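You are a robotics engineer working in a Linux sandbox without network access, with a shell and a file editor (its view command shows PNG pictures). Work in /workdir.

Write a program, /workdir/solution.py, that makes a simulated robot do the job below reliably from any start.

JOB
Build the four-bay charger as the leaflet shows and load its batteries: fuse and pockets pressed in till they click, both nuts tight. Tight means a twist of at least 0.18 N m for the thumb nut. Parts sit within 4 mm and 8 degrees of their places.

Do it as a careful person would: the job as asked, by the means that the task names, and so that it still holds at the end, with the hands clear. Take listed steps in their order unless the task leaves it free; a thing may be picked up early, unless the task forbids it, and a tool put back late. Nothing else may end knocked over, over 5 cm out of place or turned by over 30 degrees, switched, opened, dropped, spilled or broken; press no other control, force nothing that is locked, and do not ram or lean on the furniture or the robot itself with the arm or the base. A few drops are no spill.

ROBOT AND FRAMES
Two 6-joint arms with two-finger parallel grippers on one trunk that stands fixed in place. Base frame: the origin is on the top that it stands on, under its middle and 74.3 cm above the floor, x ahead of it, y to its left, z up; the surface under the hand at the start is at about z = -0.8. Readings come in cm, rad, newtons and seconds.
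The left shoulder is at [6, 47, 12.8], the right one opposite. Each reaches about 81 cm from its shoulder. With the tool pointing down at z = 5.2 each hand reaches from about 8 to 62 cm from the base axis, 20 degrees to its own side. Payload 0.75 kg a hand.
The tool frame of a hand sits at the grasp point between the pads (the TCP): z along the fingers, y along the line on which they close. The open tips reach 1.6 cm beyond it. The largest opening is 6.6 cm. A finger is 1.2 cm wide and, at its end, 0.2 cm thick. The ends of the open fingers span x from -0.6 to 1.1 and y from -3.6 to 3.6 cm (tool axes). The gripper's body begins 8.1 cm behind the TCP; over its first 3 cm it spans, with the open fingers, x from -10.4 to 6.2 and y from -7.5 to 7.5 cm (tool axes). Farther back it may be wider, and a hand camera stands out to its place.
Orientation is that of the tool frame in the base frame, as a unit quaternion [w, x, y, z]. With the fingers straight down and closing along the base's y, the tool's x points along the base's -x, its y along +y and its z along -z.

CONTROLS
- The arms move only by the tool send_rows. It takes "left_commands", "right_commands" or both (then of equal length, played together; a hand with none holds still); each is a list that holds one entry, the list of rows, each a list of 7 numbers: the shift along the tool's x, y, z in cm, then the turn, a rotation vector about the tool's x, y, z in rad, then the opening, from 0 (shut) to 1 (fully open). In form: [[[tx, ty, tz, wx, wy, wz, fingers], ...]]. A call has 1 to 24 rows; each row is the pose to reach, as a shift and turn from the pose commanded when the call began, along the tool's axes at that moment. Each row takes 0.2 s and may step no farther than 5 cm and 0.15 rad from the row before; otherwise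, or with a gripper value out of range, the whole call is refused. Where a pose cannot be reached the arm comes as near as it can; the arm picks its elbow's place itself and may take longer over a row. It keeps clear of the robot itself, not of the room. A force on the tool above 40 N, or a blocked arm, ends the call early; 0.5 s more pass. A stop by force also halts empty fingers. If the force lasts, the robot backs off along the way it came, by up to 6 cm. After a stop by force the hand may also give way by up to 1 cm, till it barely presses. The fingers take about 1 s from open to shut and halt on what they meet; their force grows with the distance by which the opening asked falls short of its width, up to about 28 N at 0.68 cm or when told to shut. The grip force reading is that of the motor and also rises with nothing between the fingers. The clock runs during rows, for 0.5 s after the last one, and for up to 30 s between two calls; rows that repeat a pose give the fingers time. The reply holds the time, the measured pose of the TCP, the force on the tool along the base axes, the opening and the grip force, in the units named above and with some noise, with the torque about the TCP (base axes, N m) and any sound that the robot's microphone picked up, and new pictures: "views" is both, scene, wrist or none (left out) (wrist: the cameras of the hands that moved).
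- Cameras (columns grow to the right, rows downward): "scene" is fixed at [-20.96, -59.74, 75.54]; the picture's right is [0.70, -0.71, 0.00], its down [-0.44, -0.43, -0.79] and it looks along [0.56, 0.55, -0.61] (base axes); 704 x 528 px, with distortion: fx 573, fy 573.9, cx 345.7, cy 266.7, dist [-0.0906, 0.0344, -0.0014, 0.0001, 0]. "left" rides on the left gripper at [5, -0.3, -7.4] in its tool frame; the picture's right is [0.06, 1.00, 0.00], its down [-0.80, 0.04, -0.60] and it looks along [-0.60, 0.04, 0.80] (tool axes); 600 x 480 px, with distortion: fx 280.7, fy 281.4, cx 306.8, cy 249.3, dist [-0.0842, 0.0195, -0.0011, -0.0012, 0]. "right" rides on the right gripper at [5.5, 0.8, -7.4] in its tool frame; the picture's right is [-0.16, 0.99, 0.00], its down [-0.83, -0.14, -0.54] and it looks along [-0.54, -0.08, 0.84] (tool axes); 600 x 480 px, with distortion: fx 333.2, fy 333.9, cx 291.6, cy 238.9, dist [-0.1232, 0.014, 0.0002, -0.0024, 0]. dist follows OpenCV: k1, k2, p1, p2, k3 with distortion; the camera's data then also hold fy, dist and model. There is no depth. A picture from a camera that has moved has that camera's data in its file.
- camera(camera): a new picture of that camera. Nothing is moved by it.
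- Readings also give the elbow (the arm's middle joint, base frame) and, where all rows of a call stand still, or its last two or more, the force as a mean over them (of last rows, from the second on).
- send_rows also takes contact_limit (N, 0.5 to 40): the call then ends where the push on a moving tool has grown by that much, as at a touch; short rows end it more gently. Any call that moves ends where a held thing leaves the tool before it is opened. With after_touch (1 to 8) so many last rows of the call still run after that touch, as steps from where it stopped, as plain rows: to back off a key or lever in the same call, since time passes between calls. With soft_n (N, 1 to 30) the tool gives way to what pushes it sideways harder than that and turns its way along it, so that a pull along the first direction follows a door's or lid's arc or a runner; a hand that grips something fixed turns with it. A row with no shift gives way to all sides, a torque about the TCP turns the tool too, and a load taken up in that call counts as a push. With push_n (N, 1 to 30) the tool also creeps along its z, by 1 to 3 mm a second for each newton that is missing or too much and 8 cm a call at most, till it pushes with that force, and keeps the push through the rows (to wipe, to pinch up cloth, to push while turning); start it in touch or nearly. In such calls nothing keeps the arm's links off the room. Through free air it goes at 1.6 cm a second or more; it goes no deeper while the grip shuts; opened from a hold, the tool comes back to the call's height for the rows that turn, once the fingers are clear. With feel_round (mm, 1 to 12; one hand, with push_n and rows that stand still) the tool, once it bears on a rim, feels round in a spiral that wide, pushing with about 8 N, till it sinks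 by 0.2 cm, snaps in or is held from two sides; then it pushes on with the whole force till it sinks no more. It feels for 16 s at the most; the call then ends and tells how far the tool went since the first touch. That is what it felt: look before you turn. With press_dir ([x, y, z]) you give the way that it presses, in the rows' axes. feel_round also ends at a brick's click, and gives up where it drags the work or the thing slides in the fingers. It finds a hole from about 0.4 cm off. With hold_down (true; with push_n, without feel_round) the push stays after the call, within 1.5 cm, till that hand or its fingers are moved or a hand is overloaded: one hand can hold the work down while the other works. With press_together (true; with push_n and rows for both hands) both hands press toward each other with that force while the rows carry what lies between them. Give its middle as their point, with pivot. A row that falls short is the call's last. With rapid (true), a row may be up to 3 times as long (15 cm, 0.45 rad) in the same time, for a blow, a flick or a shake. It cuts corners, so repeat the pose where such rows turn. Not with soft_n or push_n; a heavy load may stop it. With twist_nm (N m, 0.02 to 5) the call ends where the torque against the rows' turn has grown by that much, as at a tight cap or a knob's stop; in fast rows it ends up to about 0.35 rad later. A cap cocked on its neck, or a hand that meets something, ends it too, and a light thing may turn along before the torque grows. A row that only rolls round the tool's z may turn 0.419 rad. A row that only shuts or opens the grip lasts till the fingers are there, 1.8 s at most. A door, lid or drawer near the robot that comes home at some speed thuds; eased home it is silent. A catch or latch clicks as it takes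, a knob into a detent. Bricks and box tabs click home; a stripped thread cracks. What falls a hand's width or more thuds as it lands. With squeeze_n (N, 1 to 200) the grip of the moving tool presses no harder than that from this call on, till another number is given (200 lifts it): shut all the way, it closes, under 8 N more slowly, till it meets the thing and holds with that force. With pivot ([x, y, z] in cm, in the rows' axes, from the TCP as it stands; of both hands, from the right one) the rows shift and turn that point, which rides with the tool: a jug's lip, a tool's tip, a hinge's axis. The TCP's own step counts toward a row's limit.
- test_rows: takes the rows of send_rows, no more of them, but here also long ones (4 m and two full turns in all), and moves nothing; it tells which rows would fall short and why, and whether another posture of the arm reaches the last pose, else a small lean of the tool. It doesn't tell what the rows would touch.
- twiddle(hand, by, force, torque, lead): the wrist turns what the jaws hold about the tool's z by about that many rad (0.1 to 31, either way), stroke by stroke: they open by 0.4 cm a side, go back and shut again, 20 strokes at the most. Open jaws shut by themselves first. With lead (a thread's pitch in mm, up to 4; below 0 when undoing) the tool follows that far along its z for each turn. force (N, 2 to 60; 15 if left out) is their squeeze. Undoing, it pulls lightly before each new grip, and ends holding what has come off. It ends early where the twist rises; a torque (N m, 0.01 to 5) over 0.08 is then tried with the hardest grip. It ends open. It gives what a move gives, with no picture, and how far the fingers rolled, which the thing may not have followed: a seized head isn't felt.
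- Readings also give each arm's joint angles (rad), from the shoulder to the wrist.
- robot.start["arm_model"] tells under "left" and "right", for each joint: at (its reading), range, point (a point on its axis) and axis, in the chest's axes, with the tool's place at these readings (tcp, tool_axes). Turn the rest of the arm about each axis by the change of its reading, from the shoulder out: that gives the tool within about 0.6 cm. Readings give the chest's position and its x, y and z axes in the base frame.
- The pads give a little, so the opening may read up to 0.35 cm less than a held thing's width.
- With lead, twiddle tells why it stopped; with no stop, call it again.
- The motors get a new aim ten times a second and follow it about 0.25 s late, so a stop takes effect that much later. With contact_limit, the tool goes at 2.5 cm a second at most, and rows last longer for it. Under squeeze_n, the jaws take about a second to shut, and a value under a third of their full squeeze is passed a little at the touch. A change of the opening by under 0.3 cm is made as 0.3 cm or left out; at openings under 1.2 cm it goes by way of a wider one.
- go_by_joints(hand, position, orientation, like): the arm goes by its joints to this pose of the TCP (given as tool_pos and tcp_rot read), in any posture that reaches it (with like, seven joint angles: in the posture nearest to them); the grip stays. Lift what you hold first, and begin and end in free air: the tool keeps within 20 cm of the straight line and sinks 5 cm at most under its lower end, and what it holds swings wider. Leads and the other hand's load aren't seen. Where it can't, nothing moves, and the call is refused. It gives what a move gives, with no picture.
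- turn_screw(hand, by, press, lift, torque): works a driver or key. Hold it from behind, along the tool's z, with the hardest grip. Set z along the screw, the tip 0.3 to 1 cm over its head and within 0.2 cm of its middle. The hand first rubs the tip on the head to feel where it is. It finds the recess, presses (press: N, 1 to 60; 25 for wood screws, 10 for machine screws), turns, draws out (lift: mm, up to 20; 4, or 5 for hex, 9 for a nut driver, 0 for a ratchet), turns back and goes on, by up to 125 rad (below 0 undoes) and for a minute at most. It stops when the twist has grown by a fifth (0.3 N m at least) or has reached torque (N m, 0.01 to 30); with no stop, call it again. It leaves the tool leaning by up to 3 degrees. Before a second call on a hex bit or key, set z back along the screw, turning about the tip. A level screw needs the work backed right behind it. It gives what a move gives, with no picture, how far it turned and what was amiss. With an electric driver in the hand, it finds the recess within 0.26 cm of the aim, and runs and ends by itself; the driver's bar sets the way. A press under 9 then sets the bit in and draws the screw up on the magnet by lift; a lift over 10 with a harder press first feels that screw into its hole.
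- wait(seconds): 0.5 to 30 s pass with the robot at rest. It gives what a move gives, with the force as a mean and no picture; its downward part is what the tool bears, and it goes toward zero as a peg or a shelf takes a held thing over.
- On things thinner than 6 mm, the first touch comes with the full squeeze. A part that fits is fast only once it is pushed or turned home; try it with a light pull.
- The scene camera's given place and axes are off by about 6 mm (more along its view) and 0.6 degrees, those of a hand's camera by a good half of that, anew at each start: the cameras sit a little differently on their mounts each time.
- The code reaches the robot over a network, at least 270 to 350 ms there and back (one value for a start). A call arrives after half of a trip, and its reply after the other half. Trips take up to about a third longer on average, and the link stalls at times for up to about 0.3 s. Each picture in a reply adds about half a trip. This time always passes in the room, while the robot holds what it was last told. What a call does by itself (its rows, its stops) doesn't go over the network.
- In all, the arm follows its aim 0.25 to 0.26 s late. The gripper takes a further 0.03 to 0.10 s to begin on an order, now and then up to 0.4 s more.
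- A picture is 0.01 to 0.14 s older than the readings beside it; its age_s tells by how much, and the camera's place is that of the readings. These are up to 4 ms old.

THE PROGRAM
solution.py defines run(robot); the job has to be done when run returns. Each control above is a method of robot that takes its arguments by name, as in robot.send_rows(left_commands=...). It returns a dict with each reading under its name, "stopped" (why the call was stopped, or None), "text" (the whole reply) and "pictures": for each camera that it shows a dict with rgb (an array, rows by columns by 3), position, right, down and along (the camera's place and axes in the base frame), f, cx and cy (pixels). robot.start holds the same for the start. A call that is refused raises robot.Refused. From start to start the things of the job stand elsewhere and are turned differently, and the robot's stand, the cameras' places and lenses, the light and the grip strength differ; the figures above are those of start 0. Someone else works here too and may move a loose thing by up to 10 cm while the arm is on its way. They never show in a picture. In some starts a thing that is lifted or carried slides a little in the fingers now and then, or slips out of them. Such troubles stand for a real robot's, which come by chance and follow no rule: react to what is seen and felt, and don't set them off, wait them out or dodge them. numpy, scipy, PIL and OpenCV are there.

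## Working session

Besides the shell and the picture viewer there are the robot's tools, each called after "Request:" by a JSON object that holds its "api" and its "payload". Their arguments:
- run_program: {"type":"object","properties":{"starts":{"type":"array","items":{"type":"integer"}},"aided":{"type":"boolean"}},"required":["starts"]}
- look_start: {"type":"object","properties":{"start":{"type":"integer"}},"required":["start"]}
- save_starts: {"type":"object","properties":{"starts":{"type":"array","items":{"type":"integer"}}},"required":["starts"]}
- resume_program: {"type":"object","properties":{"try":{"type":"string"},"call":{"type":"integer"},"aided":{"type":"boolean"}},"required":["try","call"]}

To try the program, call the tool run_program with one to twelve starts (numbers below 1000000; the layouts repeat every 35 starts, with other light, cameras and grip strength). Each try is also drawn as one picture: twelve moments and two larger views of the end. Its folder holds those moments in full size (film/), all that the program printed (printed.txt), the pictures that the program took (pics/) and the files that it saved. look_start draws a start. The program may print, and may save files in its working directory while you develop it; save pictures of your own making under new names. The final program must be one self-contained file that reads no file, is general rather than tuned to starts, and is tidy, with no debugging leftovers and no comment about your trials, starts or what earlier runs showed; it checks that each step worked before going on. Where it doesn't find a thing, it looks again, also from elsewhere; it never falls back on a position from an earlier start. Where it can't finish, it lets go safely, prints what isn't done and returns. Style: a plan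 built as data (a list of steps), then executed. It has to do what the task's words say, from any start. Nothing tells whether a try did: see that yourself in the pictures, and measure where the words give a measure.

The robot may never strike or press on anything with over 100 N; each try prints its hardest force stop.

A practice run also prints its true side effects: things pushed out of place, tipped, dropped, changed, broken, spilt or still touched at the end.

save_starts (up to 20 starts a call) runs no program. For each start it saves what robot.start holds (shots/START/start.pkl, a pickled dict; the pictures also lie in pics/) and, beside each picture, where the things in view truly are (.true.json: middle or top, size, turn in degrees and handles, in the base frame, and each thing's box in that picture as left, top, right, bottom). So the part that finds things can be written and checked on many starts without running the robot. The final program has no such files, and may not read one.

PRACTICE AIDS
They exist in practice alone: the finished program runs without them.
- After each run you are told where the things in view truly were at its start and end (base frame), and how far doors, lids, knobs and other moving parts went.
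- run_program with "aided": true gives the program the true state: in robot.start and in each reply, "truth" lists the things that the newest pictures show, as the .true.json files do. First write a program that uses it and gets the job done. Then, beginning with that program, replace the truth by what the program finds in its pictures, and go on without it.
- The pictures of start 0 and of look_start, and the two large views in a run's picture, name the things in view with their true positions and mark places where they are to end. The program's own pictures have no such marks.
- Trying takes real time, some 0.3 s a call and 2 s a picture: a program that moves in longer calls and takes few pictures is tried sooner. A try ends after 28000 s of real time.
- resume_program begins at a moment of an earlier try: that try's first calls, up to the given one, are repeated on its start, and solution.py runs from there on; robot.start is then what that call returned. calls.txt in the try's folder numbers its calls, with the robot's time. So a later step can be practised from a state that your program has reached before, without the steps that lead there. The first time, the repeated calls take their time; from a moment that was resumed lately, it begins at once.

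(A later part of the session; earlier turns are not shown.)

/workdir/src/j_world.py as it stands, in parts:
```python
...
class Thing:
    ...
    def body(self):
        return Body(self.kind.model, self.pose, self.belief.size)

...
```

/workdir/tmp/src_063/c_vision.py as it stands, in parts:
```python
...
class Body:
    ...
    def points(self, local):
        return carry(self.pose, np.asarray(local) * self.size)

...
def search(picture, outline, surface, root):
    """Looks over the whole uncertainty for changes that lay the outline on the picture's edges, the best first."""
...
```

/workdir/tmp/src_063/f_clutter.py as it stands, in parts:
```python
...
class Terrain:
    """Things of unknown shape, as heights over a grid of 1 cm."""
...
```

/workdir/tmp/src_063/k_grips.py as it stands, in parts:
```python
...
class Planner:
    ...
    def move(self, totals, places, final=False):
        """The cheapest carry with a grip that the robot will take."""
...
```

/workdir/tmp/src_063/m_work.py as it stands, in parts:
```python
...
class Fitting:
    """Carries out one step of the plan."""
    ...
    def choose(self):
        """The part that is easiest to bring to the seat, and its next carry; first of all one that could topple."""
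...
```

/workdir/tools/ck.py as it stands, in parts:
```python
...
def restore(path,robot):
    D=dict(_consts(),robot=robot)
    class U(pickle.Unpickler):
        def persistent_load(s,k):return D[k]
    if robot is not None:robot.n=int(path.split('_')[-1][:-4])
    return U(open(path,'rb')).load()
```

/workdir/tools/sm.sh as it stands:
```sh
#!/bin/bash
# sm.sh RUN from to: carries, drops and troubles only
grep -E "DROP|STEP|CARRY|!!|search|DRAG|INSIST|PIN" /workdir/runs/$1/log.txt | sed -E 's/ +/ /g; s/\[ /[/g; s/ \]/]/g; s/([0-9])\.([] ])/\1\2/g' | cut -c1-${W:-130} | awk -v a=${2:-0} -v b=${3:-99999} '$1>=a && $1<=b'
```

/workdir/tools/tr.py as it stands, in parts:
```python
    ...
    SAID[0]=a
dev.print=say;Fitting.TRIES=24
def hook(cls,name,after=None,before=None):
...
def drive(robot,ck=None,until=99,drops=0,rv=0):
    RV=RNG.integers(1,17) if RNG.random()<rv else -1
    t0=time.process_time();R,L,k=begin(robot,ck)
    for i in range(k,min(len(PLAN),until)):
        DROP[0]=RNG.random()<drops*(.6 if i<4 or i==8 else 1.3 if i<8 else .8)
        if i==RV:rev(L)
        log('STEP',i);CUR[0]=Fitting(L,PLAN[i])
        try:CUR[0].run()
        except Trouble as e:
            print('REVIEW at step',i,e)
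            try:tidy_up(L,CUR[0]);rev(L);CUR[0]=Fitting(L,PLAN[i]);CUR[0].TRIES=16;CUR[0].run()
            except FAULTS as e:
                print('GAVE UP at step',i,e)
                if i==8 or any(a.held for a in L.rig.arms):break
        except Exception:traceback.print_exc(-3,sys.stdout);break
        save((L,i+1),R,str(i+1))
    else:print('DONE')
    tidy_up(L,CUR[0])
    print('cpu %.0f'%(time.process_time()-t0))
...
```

```bash
cd /workdir/tools; W=170 ./sm.sh 063_start97 100 1000; echo; W=170 ./sm.sh 063_start98 820 1300; echo;  W=170 ./sm.sh 063_start90 1190 1290; echo; W=170 ./sm.sh 063_start93 360 720
```

```text
 102 search 
 102 search 
 102 search 
 102 STEP 0
 102 CARRY card right final from [39 -5] tilt 0 0 w0.83 cost 3.2
 137 STEP 1
 137 CARRY card right final from [37 -8] tilt 0 0 w0.83 cost 3.7
 149 DROP card [27 -14 6]
 152 !! The card: it slipped in the fingers.
 274 search 0.53 [33 -11 1] [-1 -0 0.2] T[-9 1 0] t75 | 0.53 [33 -11 1] [-1 -0 0.2] T[-9 2 0] t75
 274 CARRY card right via [8 -20] from [31 -12] tilt 15 60 w4.76 cost 15.5
 282 !! The card: the fingers did not get hold of it.
 407 search 0.53 [32 -11 1] [-1 -0 0] T[-8 2 -2] t79 | 0.53 [32 -11 1] [1 0 0] T[-9 2 -1] t79
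 407 CARRY card right final from [37 -10] tilt 0 0 w0.83 cost 3.0
 411 !! The card: it is not where it was.
 428 search 0.66 [38 -10 2] [0.2 0 1] T[-8 2 -2] t11 | 0.66 [37 -10 2] [0.2 0 1] T[-9 2 -1] t11
 428 CARRY card right final from [37 -11] tilt 11 0 w0.83 cost 3.1
 455 STEP 2
 455 CARRY card right via [10 -19] from [31 -12] tilt 9 0 w4.76 cost 21.8
 478 CARRY card right final from [10 -19] tilt 45 45 w4.76 cost 14.8
 509 STEP 3
 509 CARRY card right final from [40 0] tilt 8 7 w0.83 cost 3.9
 541 STEP 4
 541 CARRY power supply right final from [51 -36] tilt 0 0 w4.14 cost 3.1
 552 DROP power supply [41 -23 13]
 555 !! The power supply: it slipped in the fingers.
 571 search 0.62 [48 -20 1] [0 0 -1] T[-8 3 -3] t180 | 0.62 [48 -20 1] [0 0 -1] T[-8 3 -3] t180
 571 CARRY power supply right via [49 -36] from [48 -20] tilt 30 60 w4.14 cost 14.0
 591 CARRY power supply right final from [49 -36] tilt 68 22 w4.14 cost 6.2
 625 STEP 5
 625 CARRY capacitor right final from [19 -25] tilt 0 0 w2.07 cost 3.0
 656 STEP 6
 656 CARRY fan right final from [14 -30] tilt 1 0 w4.14 cost 3.0
 668 DROP fan [20 -10 10]
 671 !! The fan: it slipped in the fingers.
 795 search 0.48 [23 -11 3] [0.7 -0.2 0.7] T[-9 3 -1] t74 | 0.42 [23 -12 4] [0.8 0.5 0.4] T[-9 0 7] t74
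 795 CARRY fan right via [9 -20] from [24 -10] tilt 25 22 w4.14 cost 14.2
 798 !! The fan: it is not where it was.
 903 search 0.66 [24 -12 3] [0.1 -0.3 -0.9] T[-8 2 -1] t74 | 0.59 [24 -12 3] [0 0 1] T[-8 2 -3] t74
 903 CARRY fan right via [10 -25] from [23 -10] tilt 20 53 w1.31 cost 11.0
 924 CARRY fan right final from [10 -25] tilt 0 0 w4.14 cost 3.0
 955 STEP 7
 955 CARRY fuse right via [17 -30] from [27 -47] tilt 8 8 w3.00 cost 24.5
 955 CARRY fuse right via [11 -30] from [27 -47] tilt 8 8 w3.00 cost 18.5
 977 CARRY fuse right via [12 -27] from [11 -30] tilt 37 52 w3.50 cost 12.8
 996 CARRY fuse right final from [12 -27] tilt 38 52 w0.87 cost 5.9

 844 STEP 11
 846 CARRY pocket right via [11 -32] from [7 -19] tilt 44 45 w3.65 cost 11.7
 859 !! The pocket: it is not to be seen in the fingers.
 905 search 0.64 [12 -27 -0] [0 1 -0] T[-6 -1 -5] t90 | 0.64 [12 -27 -0] [0 1 -0] T[-6 -1 -5] t90
 905 CARRY pocket right via [13 -29] from [13 -26] tilt 37 52 w3.65 cost 11.7
 925 CARRY pocket right final from [13 -29] tilt 53 38 w2.41 cost 6.0
 967 CARRY pocket left final from [34 1] tilt 0 0 w2.41 cost 3.6
 984 STEP 12
 986 CARRY pocket left via [25 38] from [16 24] tilt 22 68 w3.65 cost 13.0
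1004 CARRY pocket left final from [25 38] tilt 53 37 w2.41 cost 6.3
1036 CARRY pocket left final from [24 1] tilt 1 0 w2.41 cost 3.4
1053 STEP 13
1055 CARRY pocket right via [22 -24] from [14 -5] tilt 30 60 w3.65 cost 13.6
1077 CARRY pocket right final from [22 -24] tilt 53 38 w2.41 cost 6.5
1110 CARRY pocket right final from [34 -8] tilt 1 0 w2.41 cost 3.3
1126 STEP 14
1128 CARRY pocket left via [11 21] from [6 6] tilt 45 45 w3.65 cost 14.5
1150 CARRY pocket left final from [11 21] tilt 60 30 w2.41 cost 6.1
1186 STEP 15
1186 CARRY pack right final from [32 -35] tilt 7 8 w1.55 cost 3.5
1198 DROP pack [34 -0 15]
1201 !! The pack: it slipped in the fingers.
1217 search 0.73 [30 1 9] [-0 1 -0] T[-8 -1 -3] t93 | 0.73 [30 1 9] [-0 1 -0] T[-8 -1 -3] t93
1217 CARRY pack left via [26 25] from [34 1] tilt 40 52 w6.27 cost 14.1
1235 !! The pack: it is the wrong way round.
1238 !! The pack: no grip brings it to its seat.
1274 search 0.80 [26 27 -0] [-0 1 0] T[-6 0 -4] t90 | 0.80 [26 27 -0] [-0 1 0] T[-6 0 -4] t90
1274 CARRY pack left via [20 25] from [24 24] tilt 45 45 w6.27 cost 13.2
1299 CARRY pack left final from [20 25] tilt 7 7 w1.55 cost 3.3

1217 STEP 14
1217 CARRY pocket left via [14 30] from [25 21] tilt 38 52 w3.27 cost 16.4
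1230 !! The pocket: the left arm does not get there.
1232 CARRY pocket left via [24 36] from [14 30] tilt 52 52 w3.04 cost 16.0
1242 CARRY pocket left final from [24 36] tilt 60 30 w2.17 cost 10.5
1279 STEP 15
1279 CARRY pack right final from [24 -30] tilt 15 15 w1.39 cost 3.7

 363 STEP 6
 363 CARRY fan right final from [10 -28] tilt 1 0 w3.99 cost 3.0
 378 DROP fan [32 -12 7]
 381 !! The fan: it slipped in the fingers.
 413 search 0.52 [38 -14 1] [0.9 -0 -0.5] T[-5 1 -3] t118 | 0.52 [38 -14 1] [-0.9 0.5 0] T[-5 1 -3] t118
 413 CARRY fan right via [22 -30] from [37 -13] tilt 9 52 w3.99 cost 15.9
 416 !! The fan: it is not where it was.
 447 search 0.53 [38 -14 1] [-0.9 0.5 0] T[-6 3 -1] t118 | 0.52 [38 -14 1] [-0.9 0.5 0] T[-6 3 -1] t118
 447 CARRY fan right via [13 -9] from [37 -12] tilt 15 45 w3.99 cost 15.3
 471 CARRY fan right final from [13 -9] tilt 52 38 w1.20 cost 8.1
 504 STEP 7
 504 CARRY fuse right via [19 -26] from [28 -49] tilt 1 0 w2.89 cost 18.2
 526 CARRY fuse right via [15 -27] from [19 -26] tilt 45 45 w3.37 cost 13.2
 546 CARRY fuse right final from [15 -27] tilt 52 38 w0.84 cost 6.2
 557 DROP fuse [21 -17 7]
 560 !! The fuse: it slipped in the fingers.
 592 search 0.63 [15 -9 1] [0 1 -0] T[-6 1 -1] t90 | 0.63 [15 -9 1] [0 1 -0] T[-6 1 -1] t90
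 592 CARRY fuse right via [17 -24] from [16 -11] tilt 1 0 w3.37 cost 9.6
 609 CARRY fuse right final from [17 -24] tilt 45 45 w0.84 cost 6.1
 638 CARRY fuse right final from [26 -15] tilt 0 0 w0.84 cost 3.0
 656 STEP 8
 656 CARRY cover left final from [48 26] tilt 23 22 w1.23 cost 4.5
 660 !! The cover: it is not where it was.
 676 search 0.80 [42 31 4] [-0 0 1] T[-11 3 0] t0 | 0.80 [42 31 4] [-0 0 1] T[-11 3 0] t0
 676 CARRY cover left final from [42 31] tilt 15 15 w1.23 cost 4.4
 708 STEP 9
 708 CARRY nut right final from [11 -20] tilt 0 0 w2.32 cost 3.9
```

```bash
cd /workdir/tools; cat ../src/k_grips.py; cat > /tmp/t.py <<'E'
from t_hunt import *
import re as _re
best={}
for p in sorted(glob.glob('/workdir/runs/*/ck_8_*.pkl')):
    m=_re.search(r'(\d+)_start(\d+)',p)
    if int(m[1])>=47:best[int(m[2])%35]=p
Arm.may_reach=lambda s,t:True
for l,p in sorted(best.items()):
    L,_=restore(p,None);W=L.world;H=W.terrain.heights.copy();C=Terrain.CELLS
    far=max(t.body.points(t.kind.model.corners)[:,0].max() for t in W.things if t.found)
    beh=np.cumprod((H>1)[::-1],0).sum(0);d=np.sort(beh[np.abs(C[0,:,1])<58]);w=-1-max(d[0],d[-20]-17)
    if 73+w-far>9:continue
    out=[]
    for k in range(2):
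        if k:H[w:]=45;W.terrain=Terrain(H,W.floor)
        F=Fitting(L,PLAN[8]);F.choose();out.append('%s %.1f'%(F.arm.side,F.move.cost))
    print(l,'wall',73+w,'far %.1f'%far,out)
E
OMP_NUM_THREADS=1 python3 - < /tmp/t.py
```

```text
# --------------------------------------------------------------------------
# Choosing grips, and places to set a thing down for a new grip
# --------------------------------------------------------------------------

BACK_OFF = 5.0         # cm along the fingers from where a thing is looked at to its grip
STEEPEST = 72 * DEG    # how far the fingers may lean from the vertical

# Where the fingertips may pinch: point, closing axis, width, and how unwelcome that grip is.
PINCH_SITES = {
    CARD: [((0, 0, 2.8), X, 0.8, 0), ((0, 0, 3.3), X, 0.8, 0.4), ((0, 0, 0.6), X, 0.7, 2)]
    + [((x, 0, 0.6), Y, 4.6, 3) for x in (-0.25, 0, 0.25)] + [((0, y, 2.4), X, 0.16, 2) for y in (-1.8, 1.8)]
    + [((x, 0, z), Y, 4.6, 6) for x in (-0.3, 0.3) for z in (2.0, 3.2)]
    + [((0, y, 2.0), Z, 4.0, 6) for y in (-1, 0, 1)],
    SUPPLY: [((x, 0, 2.1), Y, 4.0, abs(x) / 2) for x in (-2.8, -1.5, 0, 1.5, 2.8)]
    + [((x, 0, 1.7), Z, 3.4, 1) for x in (-2.5, 0, 2.5)],
    FAN: [((0, 0, 2.8), Y, 4.0, 0), ((0, 0, 3.1), X, 1.2, 0.5), ((0, 0, 2.0), X, 1.2, 2)]
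    + [((x, 0, 2.0), axis, 4.0, 1.5) for x in (-0.2, 0.2) for axis in (Y, Z)],
    CAPACITOR: [((0, 0, 2.5), X, 2.0, 0), ((0, 0, 1.7), X, 2.0, 1.5), ((0, 0, 1.75), Z, 3.5, 3)],
    FUSE: [((0, y, 2.4), X, 0.84, 1.6 * y ** 2) for y in (-1.0, -0.6, 0, 0.6, 1.0)]
    + [((x, y, 1.69), Z, 3.38, 4 * abs(x)) for x in (-0.3, 0, 0.3) for y in (-0.5, 0.5)]
    + [((x, 0, 2.4), Y, 2.9, 0) for x in (-0.3, 0.3)],
    COVER: [((0, 0, 6.2), Y, 1.23, 0)],
    NUT: [((0, 0, 0.8), X, 2.33, 0), ((0, 0, 1.15), X, 2.33, 1.5), ((0, 0, 0.8), Z, 1.6, 3)],
    POCKET: [((x, 0, 2.2), Y, 2.27, abs(x) / 2) for x in (-2.4, -1.6, -0.8, 0, 0.8, 1.6, 2.4)]
    + [((x, 0, 1.715), Z, 3.43, abs(x) / 8) for x in (-2.0, -1.0, 0, 1.0, 2.0)],
    PACK: [((0, 0, 5.7), Y, 1.46, 0)] + [((0, 0, z), X, 5.9, 4) for z in (2.5, 3.7, 5.0)]
    + [((x, 0, z), Y, 1.46, 3) for x in (-1.6, 1.6) for z in (1.5, 3.7, 5.7)],
}


@dataclass
class Move:
    """One carry: the arm, the tool's pose in the thing's frame, the width held, and where the thing goes."""
    arm: Arm
    grip: np.ndarray
    width: float
    target: np.ndarray
    cost: float
    final: bool
    skew: float    # rad by which the pads stand askew to the faces that they shut on


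class Grips:
    """All the grips on a kind of thing; on a round one, from so many bearings in a half turn."""

    def __init__(self, kind, size, arm, bearings):
        own, found = Clutter([boxes_at(np.eye(4), kind.middles * size, kind.halves * size)]), []
        for point, axis, width, cost in PINCH_SITES[kind]:
            start = X if abs(axis[2]) > 0.9 else -Z
            for closing, pitch in itertools.product((axis, -axis), np.arange(0, 360, 7.5) * DEG):
                along = rot(axis * pitch) @ start
                grip = pose(np.array(point) * size, np.stack([np.cross(closing, along), closing, along], 1))
                found.append((grip @ pose(-PINCH * (kind is not NUT, 1, 1)), width * size, cost))
        found = [(turned(k * math.pi / bearings * Z) @ grip, width, cost) for grip, width, cost in found
                 if own.gaps(placed_balls(grip, arm.hand_balls(width + 0.8))).min() > 0.1
                 for k in range(bearings if kind.round else 1)]
        self.poses, self.widths, self.costs = (np.array(column) for column in zip(*found))
        self.skews = np.zeros(len(found))

    def add(self, poses, widths, skew=0.0):
        """Grips that serve for the first carry alone."""
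        self.poses, self.widths = np.concatenate([self.poses, poses]), np.append(self.widths, widths)
        self.costs = np.append(self.costs, [np.inf] * len(poses))
        self.skews = np.append(self.skews, [skew] * len(poses))


def stances(kind):
    """The poses, for size 1, in which a thing stands on a floor, each with the slope at which it would tip."""
    found = []
    for turn in FACES_DOWN[:1] if kind is COVER else FACES_DOWN:
        corners = (kind.model.corners - kind.model.middle) @ rot(turn).T
        height = -corners[:, 2].min()
        sole = corners[corners[:, 2] < 0.05 - height, :2]
        found.append((pose(height * Z, rot(turn)) @ pose(-kind.model.middle),
                      max(min(sole.max(0).min(), -sole.min(0).max()) / height, 0.17 * kind.round)))
    return found


class Planner:
    """Finds the next carry that brings a thing toward its seat."""

    HOPELESS = 20

    def __init__(self, world, thing, shunned=(), askew=False):
        self.world, self.thing, self.arms = world, thing, world.rig.arms
        self.grips = Grips(thing.kind, world.belief.size, self.arms[0], 16 if askew else 6)
        self.clutter = world.clutter(but=thing)
        self.beside = Clutter([self.clutter.boxes], terrain=self.clutter.terrain)
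        holders = np.array([arm.held is thing for arm in self.arms])
        if holders.any():
            self.grips.add([inverse(thing.frame.local.value)], self.arms[holders.argmax()].width)
            self.taking = np.where(holders[:, None] & np.isinf(self.grips.costs), 0.0, np.inf)
        else:
            sunk = max(-world.raised(thing.kind, thing.pose), 0)
            unwelcome = np.append(self.grips.costs, self.add_skewed() if askew else [])
            self.taking = self.costs(shifted(thing.pose, sunk * Z)[None], 3.0)[:, 0] + unwelcome
        failures = np.zeros_like(self.taking)
        for move in shunned:
            failures[self.arms.index(move.arm)] += np.abs(self.grips.poses - move.grip).max((1, 2)) < 0.3
        self.taking += 1.5 * failures
        self.keeping = self.taking + 3 * holders.any() * failures    # for going straight to the seat

    def add_skewed(self):
        """Adds grips from above that lean sideways, for a thing that no square grip gets at; returns their costs."""
        grips, costs = self.grips, []
        steep = np.flatnonzero((self.thing.pose @ grips.poses)[:, 2, 2] < -0.8)
        for skew in np.array([-17, -10, 10, 17]) * DEG:
            lean = pose(PINCH - 0.1 * Z, rot(skew * X)) @ pose(-PINCH)
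            grips.add(grips.poses[steep] @ lean, grips.widths[steep] + 0.4 * abs(skew), skew)
            costs += list(grips.costs[steep] + 10 * abs(skew))
        return costs

    def costs(self, places, lift, wanted=None, steepest=STEEPEST):
        """How awkward each grip is for each arm (arm x place x grip); infinite where it cannot be done."""
        tilts = np.arccos(np.clip(-places[:, 2, :3] @ self.grips.poses[:, :3, 2].T, -1, 1))
        costs, daring = np.full((2, *tilts.shape), np.inf), 0.25 * self.world.terrain.doubt
        for number, arm in enumerate(self.arms):
            place, grip = np.nonzero((tilts < steepest) & (True if wanted is None else np.isfinite(wanted[number])))
            at = places[place] @ self.grips.poses[grip]
            angles = arm.chain.solve(np.array([at, at @ pose(-BACK_OFF * Z), shifted(at, lift * Z)]))
            room = arm.chain.room(angles - arm.joints.offset.value).min(0)
            swing = np.abs(angles - angles[0]).max((0, 2))
            for width in np.unique(self.grips.widths):
                some = np.flatnonzero((room > 0.08) & (swing < 0.6) & (np.abs(angles[0, :, 3]) < 2.0)
                                      & (self.grips.widths[grip] == width))
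                hand = arm.hand_balls(min(width + 0.9, FULL_OPENING))
                balls = np.concatenate([placed_balls(at[some], hand), arm.limb_balls(angles[0, some])], 1)
                spare = ((self.clutter.gaps(balls) + 0.05 + daring) / (0.12 + 0.25 * balls[..., 3])).min(1)
                some, spare = some[spare > 1], spare[spare > 1]
                clear = (arm.gaps(angles[1:, some], self.clutter, width + 0.9, loaded=False) > 0.3 - daring).all(0)
                some, spare = some[clear], spare[clear]
                balls = placed_balls(at[some], hand)
                cramping, gap = self.cramping(balls), self.beside.gaps(balls).min(1)
                shut = self.beside.gaps(placed_balls(at[some], arm.hand_balls(width))).min(1)
                crowding = np.where(shut < np.minimum(gap, 0.15) - 0.02 - daring, np.inf, 0.3 / np.clip(gap, 0.25, 1.2))
                costs[number, place[some], grip[some]] = (
                    (tilts[place[some], grip[some]] / (45 * DEG)) ** 2 + 1.5 / np.minimum(spare, 2.4)
                    + 0.1 / np.minimum(room[some], 0.4) + swing[some] + 0.2 * angles[0, some, 3] ** 2
                    + (norm(at[some, :3, 3] - arm.chain.shoulder) / 70) ** 4 + crowding - 0.25
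                    + (cramping if wanted is None else np.where(cramping > 0, np.inf, 0)))
        return costs

    def move(self, totals, places, final=False):
        """The cheapest carry with a grip that the robot will take."""
        while True:
            arm, place, grip = np.unravel_index(np.argmin(totals), totals.shape)
            move = Move(self.arms[arm], self.grips.poses[grip], self.grips.widths[grip], places[place],
                        totals[arm, place, grip], final, self.grips.skews[grip])
            tool = self.thing.pose @ move.grip
            cramped = self.cramping(placed_balls(tool, move.arm.hand_balls(FULL_OPENING))) > 0
            if np.isinf(move.cost) or move.arm.held or not cramped or move.arm.may_reach(tool):
                return move
            totals[arm, :, grip] = self.taking[arm, grip] = np.inf

    def cramping(self, balls):
        """By how much the balls are nearer than 4 cm to the robot's feet."""
        return Clutter.FAR - Clutter([self.world.feet]).gaps(balls + (0, 0, 0, 4 - Clutter.FAR)).min(-1)

    def stopovers(self, count):
        """Random poses in which the thing stands on a free part of the bench, and how unwelcome they are."""
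        kind, size, random = self.thing.kind, self.world.belief.size, self.world.rig.random
        steady = [(pose(where[:3, 3] * size, where[:3, :3]), slope) for where, slope in stances(kind) if slope > 0.16]
        chosen = random.integers(len(steady), size=8 * count)
        floors = np.tile(pose(self.world.floor * Z), (len(chosen), 1, 1))
        floors[:, :2, 3] = random.uniform((8, -36), (52, 50), (len(chosen), 2))
        floors[:, :3, :3] = spins(2, random.uniform(0, 2 * math.pi, len(chosen)))
        places, slopes = floors @ np.array([steady[k][0] for k in chosen]), np.array([steady[k][1] for k in chosen])
        free = self.beside.gaps(placed_balls(places, dots(kind.shell * size))).min(1) > 2.5
        costs = 0.3 / slopes + norm((places - self.thing.pose)[:, :3, 3]) / 80
        return places[free][:count], costs[free][:count]

    def roundabout(self, onward):
        """The costs of going on with each grip, if the thing may be set down and taken anew twice more."""
        places, wobbles = self.stopovers(240)
        costs = self.costs(places, 3.0, np.tile(self.grips.costs, (2, 1)))
        for _ in range(2):
            standing = 2 + wobbles + (costs + onward[:, None]).min((0, 2))
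            onward = np.minimum(onward, (costs + standing[:, None]).min(1) + self.grips.costs)
        return onward

    def detour(self, onward):
        """The best carry to a stopover; where no grip leads on, it had best stand upright in the middle."""
        places, wobbles = self.stopovers(900)
        setting = self.taking[:, None] + self.costs(places, 3.0, self.taking) + wobbles[:, None]
        remaining = 3 * self.HOPELESS + norm(places[:, :2, 3] - (25, 0)) / 5 + 4 * (1 - places[:, 2, 2])
        useful = np.isfinite(setting).any((0, 2))
        leading_on = (onward[:, None] + self.costs(places[useful], 3.0, onward)).min((0, 2))
        remaining[useful] = np.minimum(remaining[useful], leading_on)
        return self.move(setting + remaining[:, None], places)

    def poses_at(self, points, slant):
        """Random poses of the tool, with the fingertips at the points and the fingers leaning by up to `slant`."""
        bearings, rolls, tilts = self.world.rig.random.uniform(0, (2 * math.pi, 2 * math.pi, slant), points.shape).T
        tools = np.tile(np.eye(4), (len(points), 1, 1))
        tools[:, :3, :3], tools[:, :3, 3] = spins(2, bearings) @ spins(1, math.pi - tilts) @ spins(2, rolls), points
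        return tools @ pose(-PINCH)

    def ease(self, arm, tools, ways):
        """How freely the arm gets through the ways from each of the poses; below 0 where it does not."""
        angles = arm.chain.solve(np.array([shifted(tools, way) for way in ways]))
        room = np.minimum(arm.chain.room(angles - arm.joints.offset.value) - 0.08, 2.0 - np.abs(angles[..., 3])).min(0)
        swing = np.abs(angles - angles[0]).max((0, 2))
        gaps = arm.gaps(angles, self.clutter, arm.width * bool(arm.held), loaded=False).min(0)
        return np.min([room, 0.8 - swing, gaps - 0.2, np.full(len(tools), 0.3)], 0)

    def lay_by(self, arm):
        """The pose from which the held thing can be lowered onto the bench with most room about it."""
        radius = self.thing.body.radius
        places = self.world.rig.random.uniform((10, -36, self.world.floor), (50, 50, self.world.floor), (1500, 3))
        tools = self.poses_at(places + min(1.6 * radius + 1.5, 8.5) * Z, 0)
        room = self.beside.gaps(dots(places) + (0, 0, 0, radius + 5)) - norm(places - self.thing.body.middle) / 15
        return tools[np.argmax(room + 100 * np.minimum(self.ease(arm, tools, (0 * Z, -2 * Z)), 0.1))]

    def drag(self):
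        """An arm, the pose of its shut fingers over the thing, and the way along which they drag it into the open."""
        body, ways = self.thing.body, 4 * spins(2, np.arange(0, 360, 15) * DEG) @ X
        shell = body.points(self.thing.kind.shell)
        gaps = self.beside.gaps(dots(shell + np.linspace(0 * ways, ways, 9)[:, :, None]))
        clear = gaps.min((0, 2)) > min(gaps[0].min(), 0.2) - 0.3
        way = ways[np.argmax(gaps[-1].mean(1) + 9 * clear + 0.05 * ways @ unit(28 * X - body.middle))]
        tools = self.poses_at(np.tile((*body.middle[:2], shell[:, 2].max() + 0.7), (600, 1)), 45 * DEG)
        eases = np.array([self.ease(arm, tools, (BACK_OFF * Z, 0 * Z, way / 2, way)) for arm in self.arms])
        arm, best = np.unravel_index(np.argmax(eases * tools[:, 2, 2] ** 2), eases.shape)
        if not clear.any() or eases[arm, best] < 0:
            raise Trouble("it cannot be dragged into the open")
        return self.arms[arm], tools[best], way

    def plan(self, seats, lift, steepest):
        """The first carry of the best way to one of the seats; failing that, a carry to a more open place."""
        seating = np.where(self.grips.skews, np.inf, 1.5 * self.costs(seats, lift, steepest=steepest))
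        best = self.move(self.keeping[:, None] + seating, seats, final=True)
        onward = seating.min(1) + self.grips.costs
        for enough in (9, 14, 16, self.HOPELESS, 2 * self.HOPELESS, 3 * self.HOPELESS):
            if best.cost > enough and np.isfinite(seating).any() and np.isfinite(self.taking).any():
                onward = self.roundabout(onward) if enough > self.HOPELESS else onward
                best = min(best, self.detour(onward), key=lambda move: move.cost)
        return best


0 wall 70 far 63.9 ['left 3.1', 'left 3.1']
6 wall 71 far 62.4 ['left 3.2', 'left 3.2']
15 wall 65 far 64.4 ['left 5.4', 'left 5.4']
18 wall 66 far 57.5 ['left 3.3', 'left 3.3']
23 wall 64 far 59.3 ['left 4.4', 'left 4.5']
28 wall 65 far 60.5 ['left 3.7', 'left 3.7']
```

```bash
cd /workdir/tools; sed -i 's/CUR\[0\].TRIES=16/CUR[0].TRIES=7/; s/Fitting.TRIES=24/Fitting.TRIES=20/' tr.py; rm -rf ../tmp/src_064; cp -r ../src ../tmp/src_064; rm -f ../runs/063_start96/ck_hunt_1*.pkl; cat ../solution.py
```

```text
import os;os.environ['OMP_NUM_THREADS']='1'
import sys;sys.path.insert(0,'/workdir/tools')
import tr
def run(robot):tr.drive(robot,None,99,0.2)
```

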